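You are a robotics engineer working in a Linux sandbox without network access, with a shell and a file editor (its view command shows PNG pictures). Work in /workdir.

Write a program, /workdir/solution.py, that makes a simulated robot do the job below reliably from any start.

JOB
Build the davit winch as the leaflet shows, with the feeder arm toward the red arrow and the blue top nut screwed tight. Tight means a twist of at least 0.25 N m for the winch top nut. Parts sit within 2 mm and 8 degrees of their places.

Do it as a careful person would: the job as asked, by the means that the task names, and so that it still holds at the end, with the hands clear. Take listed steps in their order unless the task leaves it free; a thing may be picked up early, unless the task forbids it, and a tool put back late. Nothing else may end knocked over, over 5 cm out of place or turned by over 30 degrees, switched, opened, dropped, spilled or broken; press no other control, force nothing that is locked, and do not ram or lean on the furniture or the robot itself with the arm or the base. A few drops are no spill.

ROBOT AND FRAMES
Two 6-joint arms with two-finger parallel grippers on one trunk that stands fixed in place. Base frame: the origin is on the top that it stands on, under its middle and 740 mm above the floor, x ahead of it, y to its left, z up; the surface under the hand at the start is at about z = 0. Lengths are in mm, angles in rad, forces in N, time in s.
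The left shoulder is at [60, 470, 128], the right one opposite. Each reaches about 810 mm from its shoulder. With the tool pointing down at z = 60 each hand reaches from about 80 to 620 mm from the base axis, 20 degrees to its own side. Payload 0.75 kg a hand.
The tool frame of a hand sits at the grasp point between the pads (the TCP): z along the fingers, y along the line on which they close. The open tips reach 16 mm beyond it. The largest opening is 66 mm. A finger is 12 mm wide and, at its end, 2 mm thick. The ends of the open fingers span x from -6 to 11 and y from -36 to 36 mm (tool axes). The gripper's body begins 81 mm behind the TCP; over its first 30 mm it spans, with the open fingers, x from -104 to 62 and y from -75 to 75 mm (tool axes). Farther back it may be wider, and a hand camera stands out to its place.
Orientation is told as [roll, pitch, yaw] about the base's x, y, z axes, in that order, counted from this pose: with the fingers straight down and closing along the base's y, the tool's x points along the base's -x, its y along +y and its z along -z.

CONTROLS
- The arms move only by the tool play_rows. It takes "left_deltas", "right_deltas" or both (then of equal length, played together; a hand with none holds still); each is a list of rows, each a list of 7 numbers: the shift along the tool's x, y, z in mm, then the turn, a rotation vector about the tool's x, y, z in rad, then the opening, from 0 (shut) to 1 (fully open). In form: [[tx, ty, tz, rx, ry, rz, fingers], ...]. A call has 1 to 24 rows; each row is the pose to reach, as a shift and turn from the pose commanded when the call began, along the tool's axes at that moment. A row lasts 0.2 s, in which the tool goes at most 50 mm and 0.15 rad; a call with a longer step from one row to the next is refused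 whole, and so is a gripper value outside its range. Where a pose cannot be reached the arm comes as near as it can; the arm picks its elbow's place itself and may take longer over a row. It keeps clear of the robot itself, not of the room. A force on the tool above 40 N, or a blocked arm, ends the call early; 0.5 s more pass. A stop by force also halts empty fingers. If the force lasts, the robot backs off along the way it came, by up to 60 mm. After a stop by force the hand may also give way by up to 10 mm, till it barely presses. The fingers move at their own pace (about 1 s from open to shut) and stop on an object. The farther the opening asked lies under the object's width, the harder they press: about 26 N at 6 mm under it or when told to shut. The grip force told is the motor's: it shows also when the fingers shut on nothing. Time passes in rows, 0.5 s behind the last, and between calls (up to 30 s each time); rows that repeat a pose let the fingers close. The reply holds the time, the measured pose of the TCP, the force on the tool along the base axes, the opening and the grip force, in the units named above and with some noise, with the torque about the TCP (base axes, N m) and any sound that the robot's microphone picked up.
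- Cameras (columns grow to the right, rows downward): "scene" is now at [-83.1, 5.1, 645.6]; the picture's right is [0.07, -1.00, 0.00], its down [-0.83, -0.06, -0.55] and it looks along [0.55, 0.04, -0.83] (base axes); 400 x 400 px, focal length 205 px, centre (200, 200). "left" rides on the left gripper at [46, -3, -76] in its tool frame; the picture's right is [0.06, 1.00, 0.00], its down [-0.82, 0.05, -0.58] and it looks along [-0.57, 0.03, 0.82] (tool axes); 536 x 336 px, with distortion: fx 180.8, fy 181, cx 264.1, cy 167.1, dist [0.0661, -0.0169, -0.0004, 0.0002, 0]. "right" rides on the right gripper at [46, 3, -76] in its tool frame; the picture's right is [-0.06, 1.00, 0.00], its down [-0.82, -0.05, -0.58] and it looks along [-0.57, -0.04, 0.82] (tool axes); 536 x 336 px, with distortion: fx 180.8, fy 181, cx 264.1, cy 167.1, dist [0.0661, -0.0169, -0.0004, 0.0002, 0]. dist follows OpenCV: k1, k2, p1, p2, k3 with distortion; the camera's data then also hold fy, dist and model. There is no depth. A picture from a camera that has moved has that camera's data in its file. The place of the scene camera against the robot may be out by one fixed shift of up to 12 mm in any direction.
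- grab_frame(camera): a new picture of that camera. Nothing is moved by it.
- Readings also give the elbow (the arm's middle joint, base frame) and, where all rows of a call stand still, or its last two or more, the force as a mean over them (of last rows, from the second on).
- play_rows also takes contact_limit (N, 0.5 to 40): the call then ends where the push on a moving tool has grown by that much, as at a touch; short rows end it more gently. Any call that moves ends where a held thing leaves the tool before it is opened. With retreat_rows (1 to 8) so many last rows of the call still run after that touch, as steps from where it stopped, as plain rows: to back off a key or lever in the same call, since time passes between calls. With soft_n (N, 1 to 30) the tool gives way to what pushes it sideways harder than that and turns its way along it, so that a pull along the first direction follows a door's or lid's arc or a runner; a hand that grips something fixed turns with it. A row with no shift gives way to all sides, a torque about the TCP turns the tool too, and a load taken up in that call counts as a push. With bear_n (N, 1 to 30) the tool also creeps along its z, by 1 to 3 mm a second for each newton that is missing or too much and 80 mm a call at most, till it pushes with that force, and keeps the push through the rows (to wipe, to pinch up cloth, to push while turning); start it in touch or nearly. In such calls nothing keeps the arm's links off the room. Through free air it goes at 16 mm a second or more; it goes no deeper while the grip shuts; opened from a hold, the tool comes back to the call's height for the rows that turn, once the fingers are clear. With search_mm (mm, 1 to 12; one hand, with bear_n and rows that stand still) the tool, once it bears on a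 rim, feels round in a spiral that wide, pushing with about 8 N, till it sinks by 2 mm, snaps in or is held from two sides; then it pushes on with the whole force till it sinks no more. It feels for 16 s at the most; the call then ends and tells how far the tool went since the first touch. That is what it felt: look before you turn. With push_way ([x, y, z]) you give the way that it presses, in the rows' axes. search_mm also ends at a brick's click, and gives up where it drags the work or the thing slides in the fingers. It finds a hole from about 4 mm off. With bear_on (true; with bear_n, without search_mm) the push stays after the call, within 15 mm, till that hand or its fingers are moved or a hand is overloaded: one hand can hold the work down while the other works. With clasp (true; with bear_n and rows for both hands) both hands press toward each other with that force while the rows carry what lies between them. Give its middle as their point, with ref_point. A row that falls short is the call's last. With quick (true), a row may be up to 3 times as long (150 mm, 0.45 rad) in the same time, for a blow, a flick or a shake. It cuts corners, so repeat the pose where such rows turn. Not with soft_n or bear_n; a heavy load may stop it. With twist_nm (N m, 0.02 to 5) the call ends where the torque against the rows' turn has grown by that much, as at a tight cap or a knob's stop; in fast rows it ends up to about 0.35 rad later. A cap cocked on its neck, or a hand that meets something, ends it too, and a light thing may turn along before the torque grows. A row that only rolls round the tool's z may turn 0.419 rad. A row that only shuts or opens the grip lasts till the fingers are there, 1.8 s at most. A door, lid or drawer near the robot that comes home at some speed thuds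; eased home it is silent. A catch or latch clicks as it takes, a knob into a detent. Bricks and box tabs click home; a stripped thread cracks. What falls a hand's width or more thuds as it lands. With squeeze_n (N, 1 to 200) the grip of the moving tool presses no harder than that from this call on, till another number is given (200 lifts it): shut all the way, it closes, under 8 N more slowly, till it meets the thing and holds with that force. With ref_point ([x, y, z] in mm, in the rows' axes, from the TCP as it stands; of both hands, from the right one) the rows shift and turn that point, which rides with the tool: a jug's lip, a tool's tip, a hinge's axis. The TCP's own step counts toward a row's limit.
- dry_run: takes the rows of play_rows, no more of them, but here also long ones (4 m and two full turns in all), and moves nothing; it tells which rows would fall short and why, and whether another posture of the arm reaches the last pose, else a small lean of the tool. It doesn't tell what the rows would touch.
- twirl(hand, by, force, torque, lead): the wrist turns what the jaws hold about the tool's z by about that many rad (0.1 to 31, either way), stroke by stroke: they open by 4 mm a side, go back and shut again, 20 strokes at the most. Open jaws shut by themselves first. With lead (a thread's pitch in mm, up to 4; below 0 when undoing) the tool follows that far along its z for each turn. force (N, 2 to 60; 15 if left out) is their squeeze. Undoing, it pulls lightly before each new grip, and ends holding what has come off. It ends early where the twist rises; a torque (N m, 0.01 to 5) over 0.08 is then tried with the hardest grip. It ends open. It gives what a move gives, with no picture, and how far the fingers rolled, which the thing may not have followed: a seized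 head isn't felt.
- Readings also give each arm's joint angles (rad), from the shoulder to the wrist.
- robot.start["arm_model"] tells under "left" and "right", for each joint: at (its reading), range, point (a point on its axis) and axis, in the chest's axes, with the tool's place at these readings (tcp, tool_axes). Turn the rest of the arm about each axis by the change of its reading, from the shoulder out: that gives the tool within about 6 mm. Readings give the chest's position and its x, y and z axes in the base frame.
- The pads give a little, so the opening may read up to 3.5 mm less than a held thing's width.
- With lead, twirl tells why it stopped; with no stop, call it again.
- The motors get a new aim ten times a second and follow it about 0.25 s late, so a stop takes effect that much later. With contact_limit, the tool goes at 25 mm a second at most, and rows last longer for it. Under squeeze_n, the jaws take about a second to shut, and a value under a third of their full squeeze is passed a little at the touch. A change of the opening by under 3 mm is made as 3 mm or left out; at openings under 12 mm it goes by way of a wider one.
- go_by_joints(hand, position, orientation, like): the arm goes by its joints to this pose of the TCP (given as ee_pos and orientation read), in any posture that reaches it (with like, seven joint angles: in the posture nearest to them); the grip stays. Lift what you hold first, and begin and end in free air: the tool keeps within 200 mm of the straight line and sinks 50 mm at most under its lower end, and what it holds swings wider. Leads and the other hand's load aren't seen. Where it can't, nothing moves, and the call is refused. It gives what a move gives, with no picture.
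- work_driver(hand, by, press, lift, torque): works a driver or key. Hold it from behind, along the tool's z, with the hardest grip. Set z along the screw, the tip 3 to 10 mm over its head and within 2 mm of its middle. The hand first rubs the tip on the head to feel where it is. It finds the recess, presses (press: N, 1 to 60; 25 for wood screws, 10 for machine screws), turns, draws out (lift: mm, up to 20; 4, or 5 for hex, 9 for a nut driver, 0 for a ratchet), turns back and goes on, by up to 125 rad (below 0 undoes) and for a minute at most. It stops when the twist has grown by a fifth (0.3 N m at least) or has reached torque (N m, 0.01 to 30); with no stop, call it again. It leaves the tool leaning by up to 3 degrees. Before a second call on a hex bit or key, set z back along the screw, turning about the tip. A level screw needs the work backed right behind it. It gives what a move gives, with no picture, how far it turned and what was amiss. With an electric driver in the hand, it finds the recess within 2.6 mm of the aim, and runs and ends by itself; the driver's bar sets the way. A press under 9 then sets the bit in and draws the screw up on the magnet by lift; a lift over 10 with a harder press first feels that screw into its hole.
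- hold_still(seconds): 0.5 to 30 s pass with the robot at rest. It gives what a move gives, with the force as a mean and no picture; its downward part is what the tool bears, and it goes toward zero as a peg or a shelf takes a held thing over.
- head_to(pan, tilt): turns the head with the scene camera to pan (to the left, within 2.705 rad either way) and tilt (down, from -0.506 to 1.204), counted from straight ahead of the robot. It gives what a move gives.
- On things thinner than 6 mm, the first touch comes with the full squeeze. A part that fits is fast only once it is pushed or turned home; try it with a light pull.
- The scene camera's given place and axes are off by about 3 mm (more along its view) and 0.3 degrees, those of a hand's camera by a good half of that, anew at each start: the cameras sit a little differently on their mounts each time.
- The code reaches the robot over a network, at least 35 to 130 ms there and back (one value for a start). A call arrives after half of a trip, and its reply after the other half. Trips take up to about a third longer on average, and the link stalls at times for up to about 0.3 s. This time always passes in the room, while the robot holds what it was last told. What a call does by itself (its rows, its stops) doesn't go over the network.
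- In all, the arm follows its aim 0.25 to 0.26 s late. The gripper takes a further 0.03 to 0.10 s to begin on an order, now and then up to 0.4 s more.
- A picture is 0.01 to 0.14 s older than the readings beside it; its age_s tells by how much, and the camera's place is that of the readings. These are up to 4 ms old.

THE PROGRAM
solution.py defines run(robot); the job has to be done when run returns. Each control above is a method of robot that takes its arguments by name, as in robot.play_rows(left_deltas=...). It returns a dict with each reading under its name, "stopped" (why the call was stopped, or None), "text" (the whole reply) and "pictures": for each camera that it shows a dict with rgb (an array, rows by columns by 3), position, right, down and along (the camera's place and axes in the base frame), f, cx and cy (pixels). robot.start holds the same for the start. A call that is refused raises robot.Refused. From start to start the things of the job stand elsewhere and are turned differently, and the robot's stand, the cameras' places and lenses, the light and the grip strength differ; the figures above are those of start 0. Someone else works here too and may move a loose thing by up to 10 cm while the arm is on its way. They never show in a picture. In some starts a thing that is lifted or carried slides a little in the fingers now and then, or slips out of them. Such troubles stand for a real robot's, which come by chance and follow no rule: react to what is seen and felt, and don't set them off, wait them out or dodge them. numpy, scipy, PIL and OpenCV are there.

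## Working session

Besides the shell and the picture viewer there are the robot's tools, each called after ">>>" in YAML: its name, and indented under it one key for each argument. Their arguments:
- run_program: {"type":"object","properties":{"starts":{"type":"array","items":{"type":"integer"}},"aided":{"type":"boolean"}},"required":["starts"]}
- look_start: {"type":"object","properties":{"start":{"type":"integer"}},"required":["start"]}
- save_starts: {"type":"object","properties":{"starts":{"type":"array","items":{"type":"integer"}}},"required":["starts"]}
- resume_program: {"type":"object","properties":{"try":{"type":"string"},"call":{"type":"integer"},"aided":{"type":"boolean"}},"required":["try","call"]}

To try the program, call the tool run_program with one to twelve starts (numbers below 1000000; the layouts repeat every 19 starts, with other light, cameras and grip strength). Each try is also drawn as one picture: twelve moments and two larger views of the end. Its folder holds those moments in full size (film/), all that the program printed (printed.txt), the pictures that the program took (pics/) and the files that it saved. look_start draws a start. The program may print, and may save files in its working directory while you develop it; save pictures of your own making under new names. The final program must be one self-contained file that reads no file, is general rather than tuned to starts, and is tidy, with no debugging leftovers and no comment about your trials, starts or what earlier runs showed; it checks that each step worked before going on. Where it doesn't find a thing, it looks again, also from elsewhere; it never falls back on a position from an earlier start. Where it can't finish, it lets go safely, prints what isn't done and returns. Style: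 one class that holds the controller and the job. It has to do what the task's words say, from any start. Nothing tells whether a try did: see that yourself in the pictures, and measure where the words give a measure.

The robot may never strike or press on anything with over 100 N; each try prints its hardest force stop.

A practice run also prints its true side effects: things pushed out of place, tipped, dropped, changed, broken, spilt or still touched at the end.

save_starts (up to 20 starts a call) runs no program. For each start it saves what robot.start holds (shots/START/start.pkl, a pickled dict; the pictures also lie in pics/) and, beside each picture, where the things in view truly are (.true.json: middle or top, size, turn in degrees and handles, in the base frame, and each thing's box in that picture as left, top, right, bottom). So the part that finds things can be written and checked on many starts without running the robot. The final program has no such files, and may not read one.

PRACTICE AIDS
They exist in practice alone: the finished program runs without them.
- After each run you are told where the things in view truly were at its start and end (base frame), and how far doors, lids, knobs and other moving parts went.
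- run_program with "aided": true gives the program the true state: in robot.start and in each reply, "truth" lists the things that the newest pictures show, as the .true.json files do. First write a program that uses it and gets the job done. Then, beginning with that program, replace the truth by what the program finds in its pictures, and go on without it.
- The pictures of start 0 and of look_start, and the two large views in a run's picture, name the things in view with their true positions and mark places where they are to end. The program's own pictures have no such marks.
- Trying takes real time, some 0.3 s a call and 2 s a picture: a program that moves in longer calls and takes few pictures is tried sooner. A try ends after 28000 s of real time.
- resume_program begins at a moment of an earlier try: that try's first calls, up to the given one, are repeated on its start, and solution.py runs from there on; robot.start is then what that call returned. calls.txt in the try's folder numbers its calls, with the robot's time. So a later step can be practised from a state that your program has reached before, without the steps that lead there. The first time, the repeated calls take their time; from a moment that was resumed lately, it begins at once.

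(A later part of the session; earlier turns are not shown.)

```bash
cd /workdir; ls; wc -l src/*; cat src/a_geometry.py src/c_shapes.py
```

```text
dev
pics
runs
shots
solution.py
src
start0
  150 src/a_geometry.py
  181 src/b_vision.py
  163 src/c_shapes.py
  225 src/d_find.py
  174 src/e_plan.py
  150 src/f_motion.py
  223 src/g_look.py
  129 src/h_job.py
 1395 total
"""Builds the davit winch from the kit on the mat, in the order of the leaflet.

The arms' readings are several millimetres and degrees off, so everything is located by fitting
the known outlines of the pedestal and the parts to the pictures of the hand cameras.
Lengths are in mm, angles in rad; poses are 4 x 4 matrices.
"""
import math
from types import SimpleNamespace as Record

import cv2
import numpy as np
from scipy.spatial.transform import Rotation

TURN = 2 * math.pi
UP = np.array([0.0, 0.0, 1.0])
POINTING_DOWN = np.diag([-1.0, 1.0, -1.0])


# ---------------------------------------------------------------- poses

def rot(axis, angle):
    """Rotation matrix about the x (0), y (1) or z (2) axis."""
    c, s = math.cos(angle), math.sin(angle)
    i, j = (axis + 1) % 3, (axis + 2) % 3
    R = np.eye(3)
    R[i, i], R[i, j], R[j, i], R[j, j] = c, -s, s, c
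    return R


def pose(R=None, p=(0, 0, 0)):
    M = np.eye(4)
    if R is not None:
        M[:3, :3] = R
    M[:3, 3] = p
    return M


def upright(p, yaw=0.0):
    return pose(rot(2, yaw), p)


def inverse(M):
    return pose(M[:3, :3].T, -M[:3, :3].T @ M[:3, 3])


def apply(M, points):
    return np.asarray(points) @ M[:3, :3].T + M[:3, 3]


def shifted(M, by):
    return pose(M[:3, :3], M[:3, 3] + by)


def from_vector(v):
    """Pose from a shift and a rotation vector."""
    return pose(cv2.Rodrigues(np.array(v[3:6], float))[0], v[:3])


def to_vector(M):
    return np.r_[M[:3, 3], Rotation.from_matrix(M[:3, :3]).as_rotvec()]


def skew(v):
    return np.array([[0, -v[2], v[1]], [v[2], 0, -v[0]], [-v[1], v[0], 0]])


def adjoint(M):
    """Carries a small motion (shift, turn) from the frame M to its parent."""
    A = np.zeros((6, 6))
    A[:3, :3] = A[3:, 3:] = M[:3, :3]
    A[:3, 3:] = skew(M[:3, 3]) @ M[:3, :3]
    return A


def wrap(angle, period=TURN):
    return (angle + period / 2) % period - period / 2


def yaw_of(M):
    return math.atan2(M[1, 0], M[0, 0])


def lean_of(M):
    return math.acos(min(1.0, max(-1.0, M[2, 2])))


def heading(angle):
    return np.array([math.cos(angle), math.sin(angle), 0.0])


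def tool_axes(yaw, tilt):
    """Fingers pointing down, their tips swung forward by tilt; the camera is behind them."""
    return rot(2, yaw) @ rot(1, -tilt) @ POINTING_DOWN


def block(xs, ys, zs):
    return np.stack(np.meshgrid(xs, ys, zs), -1).reshape(-1, 3).astype(float)


def norm(v):
    return np.linalg.norm(v, axis=-1)


# ---------------------------------------------------------------- arm kinematics
# Joints: waist, shoulder, elbow, forearm roll, wrist pitch, wrist roll.

WRIST_TO_TOOL = np.array([[0.0, 0, 1], [0, 1, 0], [-1, 0, 0]])


def arm_dimensions(model, chest):
    points = np.array(model['point'], float)
    shoulder, elbow, wrist = points[1], points[3], points[5]
    upper = elbow - shoulder
    return Record(shoulder=shoulder + chest, upper=norm(upper), fore=norm(wrist - elbow),
                  hand=norm(np.array(model['tcp']) - wrist),
                  bend=math.acos(upper[2] / norm(upper)) - model['at'][1],
                  limits=np.array(model['range'])[[0, 1, 3, 4, 5, 6]])


def forward(arm, q):
    """The tool's pose, and a point on and the direction of each joint's axis."""
    waist = rot(2, q[0])
    lean = q[1] + arm.bend
    elbow = arm.shoulder + arm.upper * (waist @ [math.sin(lean), 0, math.cos(lean)])
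    fore = waist @ rot(1, q[1] + q[2] - math.pi / 2)
    wrist = elbow + arm.fore * fore[:, 0]
    rolled = fore @ rot(0, q[3])
    hand = rolled @ rot(1, q[4]) @ rot(0, q[5])
    points = np.array([arm.shoulder, arm.shoulder, elbow, wrist, wrist, wrist])
    axes = np.array([UP, waist[:, 1], waist[:, 1], fore[:, 0], rolled[:, 1], hand[:, 0]])
    return pose(hand @ WRIST_TO_TOOL, wrist + arm.hand * hand[:, 0]), points, axes


def joints_for(arm, tool):
    """Joint angles with the elbow up and the wrist bent down; None if out of reach."""
    x, y, z = tool[:3, 3] - arm.hand * tool[:3, 2] - arm.shoulder
    out, span = math.hypot(x, y), math.sqrt(x * x + y * y + z * z)
    if not 120 < span < arm.upper + arm.fore - 0.5:
        return None
    rise = math.atan2(z, out) + math.acos((arm.upper ** 2 + span ** 2 - arm.fore ** 2) / (2 * arm.upper * span))
    slope = math.atan2(z - arm.upper * math.sin(rise), out - arm.upper * math.cos(rise))
    waist, shoulder = math.atan2(y, x), math.pi / 2 - rise - arm.bend
    W = (rot(2, waist) @ rot(1, -slope)).T @ tool[:3, :3] @ WRIST_TO_TOOL.T
    return np.array([waist, shoulder, math.pi / 2 - slope - shoulder, math.atan2(W[1, 0], -W[2, 0]),
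                     math.acos(min(1.0, max(-1.0, W[0, 0]))), math.atan2(W[0, 1], W[0, 2])])


def jacobian(tool, points, axes):
    """Motion of the tool (shift, turn; base axes) for each joint."""
    return np.vstack([np.cross(axes, tool[:3, 3] - points).T, axes.T])
from b_vision import *  #DEV


# ---------------------------------------------------------------- the kit
# A thing's frame has its origin under its axis. Tiers are (radius, bottom, top), rims (radius, level)
# and prisms (counter-clockwise corners, bottom, top).

MAT, TALLEST = 9.0, 110.0
LEAFLET = Record(length=420, foot=-96, ridge=50, height=265)
SOCKET, POCKET = 36.25, 36.2
PLATE = [(90, 85), (-90, 85), (-90, -85), (90, -85)]
ARROW = [(86.65, 0), (64.85, 15.3), (64.85, -15.3)]
POCKET_WALL = np.array([(9, 2.3), (-5.5, 5.3), (-8.7, 3), (-8.7, -3), (-5.5, -5.3), (9, -2.3)])
PLATE_TOP, DISC_TOP, POCKET_TOP, SOCKET_TOP, COLLAR_TOP, POST_TOP = 20.2, 36.0, 43.2, 45.2, 66.8, 161.0
PEDESTAL = [(0, 0, 60, PLATE_TOP, 35), (0, 0, 18.1, 35, COLLAR_TOP), (0, 0, 13.9, COLLAR_TOP, 141),
            (0, 0, 12.5, 141, 153), (0, 0, 11, 153, POST_TOP)]


def hexagon(flats):
    return np.array([flats / math.sqrt(3) * heading(math.pi / 6 + k * math.pi / 3)[:2] for k in range(6)])


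def toothed(teeth, root, tip, foot, land, height, first):
    """A gear; foot and land are the shares of a pitch that a tooth takes at root and tip, first is a tooth's angle."""
    pitch = TURN / teeth
    steps = [(root, -foot), (tip, -land), (tip, land), (root, foot)]
    corners = [r * heading(first + (k + share / 2) * pitch)[:2] for k in range(teeth) for r, share in steps]
    return dict(prisms=[(np.array(corners), 0, height)], period=pitch,
                across=first + TURN / 4 + (np.arange(teeth) + 0.5) * pitch)


def shape(height, radius, hold, face, colour, across=np.radians(np.arange(0, 360, 10)), middle=0.0, **more):
    """A kind of part.

    hold:   the level of the fingertips on it, and its width there
    face:   a ring (level, inner and outer radius) by whose colour it is told, and that colour's range
    across: the hand's yaws, in the part's frame, at which the fingers lie well on it; middle is the pads' x
    period: the turn after which it looks the same (0 if round)
    rests:  the level at which it lies in the kit, and holder the tiers of what it stands in there
    bulk:   cylinders (x, radius, bottom, top) that take up its room
    """
    usual = dict(tiers=[], rims=[], prisms=[], period=0.0, rests=MAT, holder=[], bulk=[(0, radius, 0, height)])
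    holds = [Record(yaw=yaw, width=width, x=x) for yaw, width, x in np.broadcast(across, hold[1], middle)]
    return Record(height=height, radius=radius, level=hold[0], holds=holds, face=face, colour=np.array(colour),
                  **{**usual, **more})


PAWL = np.array([(8.6, 1.45), (-5.75, 4.9), (-8.5, 2.4), (-8.5, -2.4), (-5.75, -4.9), (8.6, -1.45)])
FEEDER_ARM = np.array([(45.5, -7.4), (45.5, 7.4), (21, 7.4), (21, -7.4)])
STEEL = [(-0.85, 0.18, 0.01), (1.0, 0.36, 0.18)]
WOOD = [(-0.25, 0.36, -0.26), (0.45, 0.57, -0.08)]
SHAPES = {
    'pawl': shape(19, 9, (9.5, [9.5] * 4 + [17.1] * 2), (19, 0, 3), STEEL, prisms=[(PAWL, 0, 19)], period=TURN,
                  across=np.radians([13.5, -13.5, 166.5, -166.5, 90, -90]), middle=[-3.5] * 4 + [0] * 2,
                  bulk=[(-3.5, 5, 0, 19), (4.5, 4, 0, 19)]),
    'axle': shape(30.6, 4, (14, 8), (9.3, 7, 10), WOOD, tiers=[(4.05, 0, 30.4)], holder=[(11, 0, 9.3)]),
    'large gear': shape(10, 16.1, (2, 32), (10, 5.5, 12.5), [(-0.9, 0.34, -0.62), (0.6, 0.58, -0.16)],
                        rims=[(4.15, 10)], **toothed(16, 13.6, 16.15, 0.69, 0.32, 10, 0.14)),
    'small gear': shape(10, 11.6, (2, 23), (10, 5.2, 8.5), STEEL,
                        rims=[(4.15, 10)], **toothed(11, 9.1, 11.65, 0.68, 0.32, 10, 0.21)),
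    'thrust ring': shape(7.6, 23.5, (1.2, 47), (7.4, 16, 22), [(-0.4, 0.95, -0.2), (0.4, 1.7, 0.12)],
                         tiers=[(23.5, 0, 7.4)], rims=[(14.35, 7.4)]),
    'bearing': shape(15.6, 19.6, (3.5, 39), (15.5, 15.5, 18.5), [(-0.8, 0.1, 0.03), (0.2, 0.35, 0.19)],
                     tiers=[(19.65, 0, 15.5)], rims=[(14.35, 15.5)]),
    'spacer': shape(9, 19, (1.5, 38), (8.9, 15.5, 18), [(0.5, 0.22, 0.0), (1.2, 0.42, 0.16)],
                    tiers=[(19, 0, 8.9)], rims=[(14.35, 8.9)]),
    'drum': shape(79, 59, (64, 56), (79, 21.5, 26.5), STEEL, tiers=[(28, 58, 79)], rims=[(19.92, 79)],
                  bulk=[(0, 59, 0, 42), (0, 48, 42, 53), (0, 28, 53, 79)]),
    'jaw': shape(13.6, 37, (6, 48), (13.4, 16.5, 22.5), [(-0.8, 0.17, 0.07), (0.7, 0.34, 0.21)],
                 tiers=[(37, 0, 1.9), (24, 4.9, 13.4)], rims=[(14.9, 13.4)], bulk=[(0, 37, 0, 4), (0, 24, 4, 13.6)]),
    'feeder arm': shape(8.3, 21, (1.2, 42), (8.3, 15, 19.5), STEEL, tiers=[(20.9, 0, 8.3)], period=TURN,
                        prisms=[(hexagon(24.1), 8.3, 8.3), (FEEDER_ARM, 8.3, 8.3)], rests=38.2, holder=[(18, -29, 0)],
                        bulk=[(0, 21, 0, 8.3), (27, 8, 0, 8.3), (40, 8, -24, 8.3)],
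                        across=np.radians([a + b for a in (0, 180) for b in range(-50, 51, 10)])),
    'spindle': shape(97, 10.8, (87.5, 21.6), (34.5, 11, 16.5), WOOD, tiers=[(8.05, 0, 85.5), (10.8, 85.5, 97)],
                     holder=[(17.9, 0, 34.5)], bulk=[(0, 8, 0, 85.5), (0, 10.8, 85.5, 97)]),
    'top nut': shape(14, 20, (3, 40), (14, 13, 17.5), [(-0.5, -0.25, 0.36), (0.3, 0.18, 0.8)],
                     rims=[(11.6, 14)], **toothed(12, 18.6, 20.1, 0.75, 0.28, 14, 0.19)),
}


def step(kind, x, y, seat, *gates, yaw=0.0):
    """A part's place on the pedestal, and the levels from which it is guided on its way down to it."""
    return Record(kind=kind, seat=upright((x, y, seat), yaw), gates=gates)


STEPS = [step('pawl', 0, POCKET, DISC_TOP, POCKET_TOP), step('pawl', 0, -POCKET, DISC_TOP, POCKET_TOP, yaw=math.pi),
         *[step('axle', side * SOCKET, 0, DISC_TOP, SOCKET_TOP) for side in (1, -1)],
         *[step('large gear', side * SOCKET, 0, SOCKET_TOP, 66.6) for side in (1, -1)],
         *[step('small gear', side * SOCKET, 0, SOCKET_TOP + 10, 66.6) for side in (1, -1)],
         step('thrust ring', 0, 0, COLLAR_TOP, POST_TOP, 153, 141), step('bearing', 0, 0, 74.4, POST_TOP, 153, 141),
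         step('spacer', 0, 0, 90, POST_TOP, 153, 141), step('bearing', 0, 0, 99, POST_TOP, 153, 141),
         step('drum', 0, 0, DISC_TOP, POST_TOP, 80), step('jaw', 0, 0, 115, POST_TOP, 153, 141),
         step('jaw', 0, 0, 128.5, POST_TOP, 153, 141), step('feeder arm', 0, 0, 142, POST_TOP, 153),
         step('spindle', 0, 0, 75.5, POST_TOP), step('top nut', 0, 0, 159, 172.5)]


def prism_edges(corners, low, high, eye):
    if len(corners) > 8 or low == high:
        return loop(corners, high, 3.5, 0.25)
    edges = [loop(corners, high, 1.2, 0.2), facing(loop(corners, low, 1.2, 0.2), eye)]
    sides = np.roll(corners, -1, 0) - corners
    shows = sides[:, 1] * (eye[0] - corners[:, 0]) - sides[:, 0] * (eye[1] - corners[:, 1]) > 0
    for corner in corners[shows != np.roll(shows, 1)]:
        edges.append(segment([*corner, low], [*corner, high], 12, 0.07))
    return np.vstack(edges)


def part_outline(form, eye, tiers=()):
    """The edges of a part that show from the eye; further tiers are those of its holder."""
    tiers = list(form.tiers) + list(tiers)
    edges = [rim(radius, z) for radius, z in form.rims] + [prism_edges(*prism, eye) for prism in form.prisms]
    for radius, low, high in tiers:
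        edges += [rim(radius, high), facing(rim(radius, low), eye),
                  flanks(radius, low, high, eye, count=int(np.clip((high - low) / 1.8, 1, 18)))]
    edges = np.vstack(edges)
    hidden = behind(edges[:, :3], eye, [(0, 0, *tier) for tier in tiers])
    for radius, low, high in tiers:
        hidden |= (norm(edges[:, :2]) < radius - 1) & (edges[:, 2] > low - 0.1) & (edges[:, 2] < high - 0.1)
    return edges[~hidden]


PEDESTAL_EDGES = np.vstack(
    [loop(PLATE, PLATE_TOP, 9, 0.06), loop(ARROW, PLATE_TOP, 5), rim(8.35, POST_TOP, count=24),
     rim(10.8, POST_TOP, count=24), rim(18.1, COLLAR_TOP, count=24)]
    + [rim(radius, SOCKET_TOP, (side * SOCKET, 0)) for side in (1, -1) for radius in (4.2, 8.42)]
    + [loop(side * (POCKET_WALL + (0, POCKET)), POCKET_TOP, 3.5, 0.25) for side in (1, -1)])


def pedestal_outline(eye, covers=()):
    """The edges of the pedestal that show; covers are the cylinders of what stands on or before it."""
    edges = np.vstack([PEDESTAL_EDGES, rim(60, 34.7), facing(rim(60, PLATE_TOP), eye),
                       flanks(18.1, DISC_TOP, COLLAR_TOP, eye, count=6), flanks(13.9, COLLAR_TOP, 141, eye, count=14)])
    hidden = behind(edges[:, :3], eye, PEDESTAL, 0.8)
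    for x, y, radius, low, high in covers:
        hidden |= behind(edges[:, :3], eye, [(x, y, radius, low, high)], 1.5)
        hidden |= (norm(edges[:, :2] - (x, y)) < radius + 0.5) & (edges[:, 2] > low - 1) & (edges[:, 2] < high + 0.5)
    return edges[~hidden]


# ---------------------------------------------------------------- the gripper (tool frame)

def finger_outline(gap):
    edges = []
    for side in (1, -1):
        near, far, inner, back, outer = [(x, side * (gap / 2 + y), z) for x, y, z in (
            (8.1, 0, 15.1), (-1.6, 0, 15.1), (-17.6, 4.33, -30.9), (8.1, 2.48, 15.1), (14.6, 14.85, -15.9))]
        edges += [segment(near, far, 6, 0.2), segment(far, inner, 14, 0.05), segment(back, outer, 14, 0.05)]
    return np.vstack(edges)


PADS = np.array([3.0, 0.0, 11.5])
FINGER_TIP = np.array([(8.1, 0, 15.1), (-1.6, 0, 15.1), (8.1, 2.5, 15.1), (-17.6, 4.3, -30.9), (14.6, 15, -15.9),
                       (17, 0, -16), (25, 2, -45), (-25, 4, -55)])
FINGER_ROOT = np.array([(16, 9, -16), (14.6, 15, -15.9), (17, 40, -38), (24, 45, -50), (30, 3, -62), (-27, 5, -66),
                        (27, 45, -70)])


def mask_fingers(view, mount, gap):
    for side in (1, -1):
        for piece in (FINGER_TIP, FINGER_ROOT):
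            blot(view, apply(inverse(mount), (piece + (0, gap / 2, 0)) * (1, side, 1)), 3)
    view.blind[int(view.centre[1] + 0.85 * view.focal[1]):] = 1
```

```bash
cd /workdir; cat src/f_motion.py src/h_job.py
```

```text
from e_plan import *  #DEV


class Setback(Exception):
    """A step didn't go as it should."""


class Winch:
    """The controller of both arms, and the job."""

    def __init__(self, robot):
        self.robot = robot
        self.reply = robot.start
        self.arms = [self.make_arm(name) for name in ('left', 'right')]
        self.pedestal = self.leaflet = self.mat = None
        self.loose, self.fitted, self.holders = [], [], []
        self.floor = TALLEST

    # ------------------------------------------------------------ moving

    def make_arm(self, name):
        arm = arm_dimensions(self.reply['arm_model'][name], np.array(self.reply['chest position'], float))
        arm.name, arm.held, arm.opening, arm.parked = name, None, 66.0, False
        arm.errors, arm.doubt = np.zeros(len(ERROR_SPREAD)), np.diag(ERROR_SPREAD ** 2)
        # How far each joint ends beyond its command after a move down (first row) or up (second row).
        arm.lags = np.array([[2.5, 19, 11, 2, 5, 3], [-2.5, -8, -9, -6, -4, -2]]) / 1000
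        arm.q = np.array(self.reply[name + '_joint angles'])[[0, 1, 3, 4, 5, 6]]
        self.read(arm)
        arm.command = arm.read
        arm.given = arm.mount = inverse(arm.read) @ camera_pose(self.reply['pictures'][name])
        return arm

    def read(self, arm):
        turn = Rotation.from_euler('xyz', self.reply[arm.name + '_orientation']).as_matrix()
        arm.read = pose(turn @ POINTING_DOWN, self.reply[arm.name + '_ee_pos'])
        arm.gap = self.reply[arm.name + '_finger_gap']
        q = joints_for(arm, arm.read)
        if q is not None:
            forget(arm, q - arm.q)
            arm.q = q

    def tool(self, arm):
        """Where the tool truly is."""
        return true_pose(arm, arm.q, arm.read)[0]

    def play(self, arm, poses, **options):
        """Commands these poses, one a row. False if the robot stopped on the way."""
        for first in range(0, len(poses), 24):
            back = inverse(arm.command)
            rows = [[*map(float, to_vector(back @ M)), arm.opening / 66] for M in poses[first:first + 24]]
            self.reply = self.robot.play_rows(**{arm.name + '_deltas': rows}, **options)
            self.read(arm)
            reset = self.reply['stopped'] or 'is now the measured' in self.reply['text']
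            arm.command = arm.read if reset else poses[first + len(rows) - 1]
            if reset:
                return False
        return True

    def follow(self, arm, path, pace=1.0, learn=True, **options):
        """Leads the joints' readings along this path, commanding ahead by what each joint trails."""
        start, lag = arm.q, arm.q - joints_for(arm, arm.command)
        commands, last, moved = [start - lag], start, np.zeros(6)
        for q in path:
            going = abs(q - last) > (0.0015 if len(path) > 1 else 1e-5)
            step = np.where(going, q - last, 0)
            moved = np.where(step * moved < 0, step, moved + step)
            lag = np.where(going, np.where(step > 0, arm.lags[1], arm.lags[0]), lag)
            last = np.where(going, q, last)
            commands.append(last - lag)
        commands = np.array(commands)
        poses = [forward(arm, q)[0] for q in commands]
        steps = np.array([to_vector(inverse(a) @ b) for a, b in zip(poses, poses[1:])])
        length = np.r_[0, np.cumsum(np.maximum(norm(steps[:, :3]) / 40, norm(steps[:, 3:]) / 0.12) / pace + 1e-6)]
        count = math.ceil(length[-1] + min(1.5, 3 * length[-1]))
        speeds = np.minimum(1, (np.minimum(np.arange(count) + 0.3, np.arange(count)[::-1]) + 0.6) / 1.9)
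        marks = np.cumsum(speeds) / speeds.sum() * length[-1]
        rows = [forward(arm, [np.interp(mark, length, joint) for joint in commands.T])[0] for mark in marks]
        done = self.play(arm, rows + rows[-1:], **options)
        if done and learn:
            joints = np.flatnonzero(abs(moved) > 0.008)
            ways = (moved[joints] > 0).astype(int)
            surprise = (arm.q - commands[-1])[joints] - arm.lags[ways, joints]
            arm.lags[ways, joints] += np.array([0.2, 0.5, 0.5, 0.2, 0.2, 0.2])[joints] * np.clip(surprise, -0.012, 0.012)
        return done

    def straight(self, arm, goal, pace=0.5, learn=True, **options):
        """Moves the tool along a line to this true pose."""
        start = self.tool(arm)
        way = to_vector(inverse(start) @ goal)
        count = int(max(norm(way[:3]) / 12, norm(way[3:]) / 0.1)) + 1
        path = [readings_for(arm, start @ from_vector(way * (k + 1) / count)) for k in range(count)]
        if any(q is None for q in path):
            raise Setback('out of reach')
        return self.follow(arm, path, pace, learn, **options)

    def nudge(self, arm, goal, point, learn=True):
        """A short, exact move of a point on the tool. A joint that would have to turn back is spared where it can be."""
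        tool = self.tool(arm)
        weights = 1 / np.array([0.4, 0.4, 0.8, 0.012, 0.012, 0.015])
        wanted = weights * np.r_[apply(goal, point) - apply(tool, point), to_vector(goal @ inverse(tool))[3:]]
        if norm(wanted / weights) > 30:
            return self.straight(arm, goal, learn=learn)
        read, points, axes = forward(arm, arm.q)
        J = weights[:, None] * jacobian(pose(p=apply(read, point)), points, axes)
        lag, options = arm.q - joints_for(arm, arm.command), []
        for used in np.ndindex((2,) * 6):
            step = np.linalg.lstsq(J * used, wanted, rcond=1e-9)[0]
            play = abs(np.where(step > 0, arm.lags[1], arm.lags[0]) - lag)
            options.append((norm(J @ step - wanted) ** 2 + norm(used * norm(J.T) * (0.12 * play + 0.0005)) ** 2, step))
        return self.follow(arm, [arm.q + min(options, key=lambda option: option[0])[1]], 0.3, learn)

    def travel(self, arm, goal):
        """Moves the tool to this true pose by a way that is clear of everything."""
        points = hand_points(arm.gap)
        if arm.held:
            points = np.vstack([points, apply(arm.grip, part_points(arm.held.form))])
        path = route(self.room(arm.held), arm, self.tool(arm), goal, points)
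        if path is None:
            raise Setback('no free way')
        if not self.follow(arm, [q - joint_errors(arm, q - arm.errors[:6]) @ arm.errors for q in path[1:]]):
            raise Setback('the arm was stopped on its way')

    def set_gap(self, arm, gap, **options):
        rows = math.ceil(abs(gap - arm.gap) / 14) + 1
        arm.opening = min(66.0, gap)
        self.play(arm, [arm.command] * rows, **options)

    def parts_bulk(self, without=None):
        return self.holders + [row for part in self.loose + self.fitted if part is not without for row in bulk_of(part)]

    def room(self, without=None):
        """What stands in the way of the arms."""
        rows = [MAST] + cylinders_of([tier[1:] for tier in PEDESTAL], self.pedestal) + self.parts_bulk(without)
        for side in (1, -1):
            rows += [(*apply(self.pedestal, (side * SOCKET, 0, 0))[:2], 8.5, DISC_TOP, SOCKET_TOP),
                     (*apply(self.pedestal, (0, side * POCKET, 0))[:2], 10, DISC_TOP, POCKET_TOP)]
        return Record(cylinders=np.array(rows), pedestal=self.pedestal, leaflet=self.leaflet, floor=self.floor)

    def park(self, arm):
        """Takes the hand out of the other's way, to its own side."""
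        side = np.sign(arm.shoulder[1])
        if not arm.parked:
            self.travel(arm, pose(tool_axes(0, 0.2), arm.shoulder * (1, 1, 0) + (330, side * 10, 300)))
            arm.parked = True

    def use(self, arm):
        for other in self.arms:
            if other is not arm:
                self.park(other)
        arm.parked = False

    # ------------------------------------------------------------ handling parts

    def plan(self, part, step):
        """The next leg of the part's way, and where it ends: at its seat, or on the mat for another hold."""
        form, room, seat = part.form, self.room(part), self.pedestal @ step.seat
        here = hold_costs(room, self.arms, form, part.place, 20, 12)
        there = hold_costs(room, self.arms, form, seat, step.gates[0] - seat[2, 3], 5)
        if part.kind == 'top nut':
            there[:, 1:] = math.inf
        leg = best_leg(form, self.arms, here, there)
        best = (leg.cost, leg, seat, step.gates)
        if leg.cost > here.min() + there.min() + 5:
            spots = [cell for cell in self.mat_cells(25, 40)
                     if clearance(room, cell[None] + 3 * UP, floor=False) > min(39, form.radius + 20)]
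            spots.sort(key=lambda cell: max(norm(cell - arm.shoulder) for arm in self.arms))
            for spot in spots[:16:2]:
                for turn in np.arange(0, TURN, TURN / 4) if form.period == TURN else [0]:
                    place = upright(spot, yaw_of(part.place) + turn)
                    between = hold_costs(room, self.arms, form, place, 20, 12)
                    leg = best_leg(form, self.arms, here, between)
                    cost = leg.cost + best_leg(form, self.arms, between, there).cost + 4
                    best = min(best, (cost, leg, place, ()), key=lambda option: option[0])
        if best[0] == math.inf:
            raise Setback(f'no hold is found for the {part.kind}')
        return best[1:]

    def pick(self, leg, part):
        arm, form = leg.arm, part.form

        def grasp(rise):
            return shifted(grasp_pose(form, part.place, leg.hold, leg.tilt), rise * UP)

        self.use(arm)
        arm.opening = min(66.0, leg.hold.width + 14)
        self.travel(arm, grasp(form.height - form.level + 40))
        view = self.look(arm)
        self.sight_pedestal(arm, view)
        if not self.spot_again(arm, view, part, 20):
            raise Setback('the part is not where it was')
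        for rise in (form.height - form.level + 8, 4, 0, 0, 0):
            self.nudge(arm, grasp(rise), PADS)
            self.follow_part(arm, part)
            if norm(apply(grasp(0), PADS) - apply(self.tool(arm), PADS)) < 1.3:
                break
        arm.illusion = np.eye(4)
        arm.grip = inverse(self.tool(arm)) @ part.place
        arm.grip[1, 3] = (inverse(grasp(0)) @ part.place)[1, 3]
        self.set_gap(arm, 0)
        if abs(arm.gap - leg.hold.width + 1.5) > 3.5:
            raise Setback('the fingers missed the part')
        arm.held = part
        if part.holder:
            self.holders += holder_of(part)
        rise = max([high for _, _, high in part.holder] + [0]) + 15
        part.holder = []
        self.straight(arm, shifted(self.tool(arm), rise * UP))
        self.watch(arm, fresh=True)

    def carrying(self, arm, goal, level):
        """The tool's pose at which the held part is upright over its goal, with its bottom at this level."""
        return shifted(goal, (level - goal[2, 3]) * UP) @ inverse(arm.grip)

    def align(self, arm, goal, level, within):
        for _ in range(4):
            self.nudge(arm, self.carrying(arm, goal, level), arm.grip[:3, 3])
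            self.watch(arm)
            if norm((self.tool(arm) @ arm.grip - goal)[:2, 3]) < within:
                break

    def level(self, arm):
        return (self.tool(arm) @ arm.grip)[2, 3]

    def bear(self, arm, force, **options):
        down = -arm.command[2, :3]
        self.play(arm, [arm.command] * 3, bear_n=force, push_way=list(map(float, down)), **options)

    def put(self, leg, part, goal, gates):
        arm = leg.arm
        goal = goal @ pose(rot(2, leg.turn))
        top = gates[0] if gates else goal[2, 3]
        self.travel(arm, self.carrying(arm, goal, top + 25))
        self.watch(arm)
        self.align(arm, goal, top + 10, 4)
        self.align(arm, goal, top + 5, 2)
        for gate in gates:
            if self.level(arm) < gate - 2:
                continue
            self.align(arm, goal, gate + 2, 1.0)
            self.bear(arm, 8, search_mm=3)
            self.watch(arm)
        if self.level(arm) > goal[2, 3] + 1:
            self.straight(arm, self.carrying(arm, goal, goal[2, 3] - 0.5), 0.25, learn=False)
        self.watch(arm)
        part.place = goal
        self.set_gap(arm, leg.hold.width + (6 if gates else 14))
        arm.held = None
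        self.straight(arm, shifted(self.tool(arm), 25 * UP))
        view = self.look(arm)
        self.sight_pedestal(arm, view)
        self.fit_part(arm, view, part, goal, 1.0)

    # ------------------------------------------------------------ the job

    def prepare(self):
        self.find_bench()
        self.calibrate(self.arms[0], 4)
        self.calibrate(self.arms[1], 1)
        self.survey([step.kind for step in STEPS])
        self.floor = MAT

    def fit(self, step):
        part = min((part for part in self.loose if part.kind == step.kind), key=lambda part: part.shade)
        gates = ()
        while not gates:
            leg, goal, gates = self.plan(part, step)
            self.pick(leg, part)
            self.put(leg, part, goal, gates)
        self.loose = [other for other in self.loose if other is not part]
        self.fitted.append(part)

    def build(self):
        self.prepare()
        for step in STEPS:
            self.fit(step)


def run(robot):
    Winch(robot).build()
```

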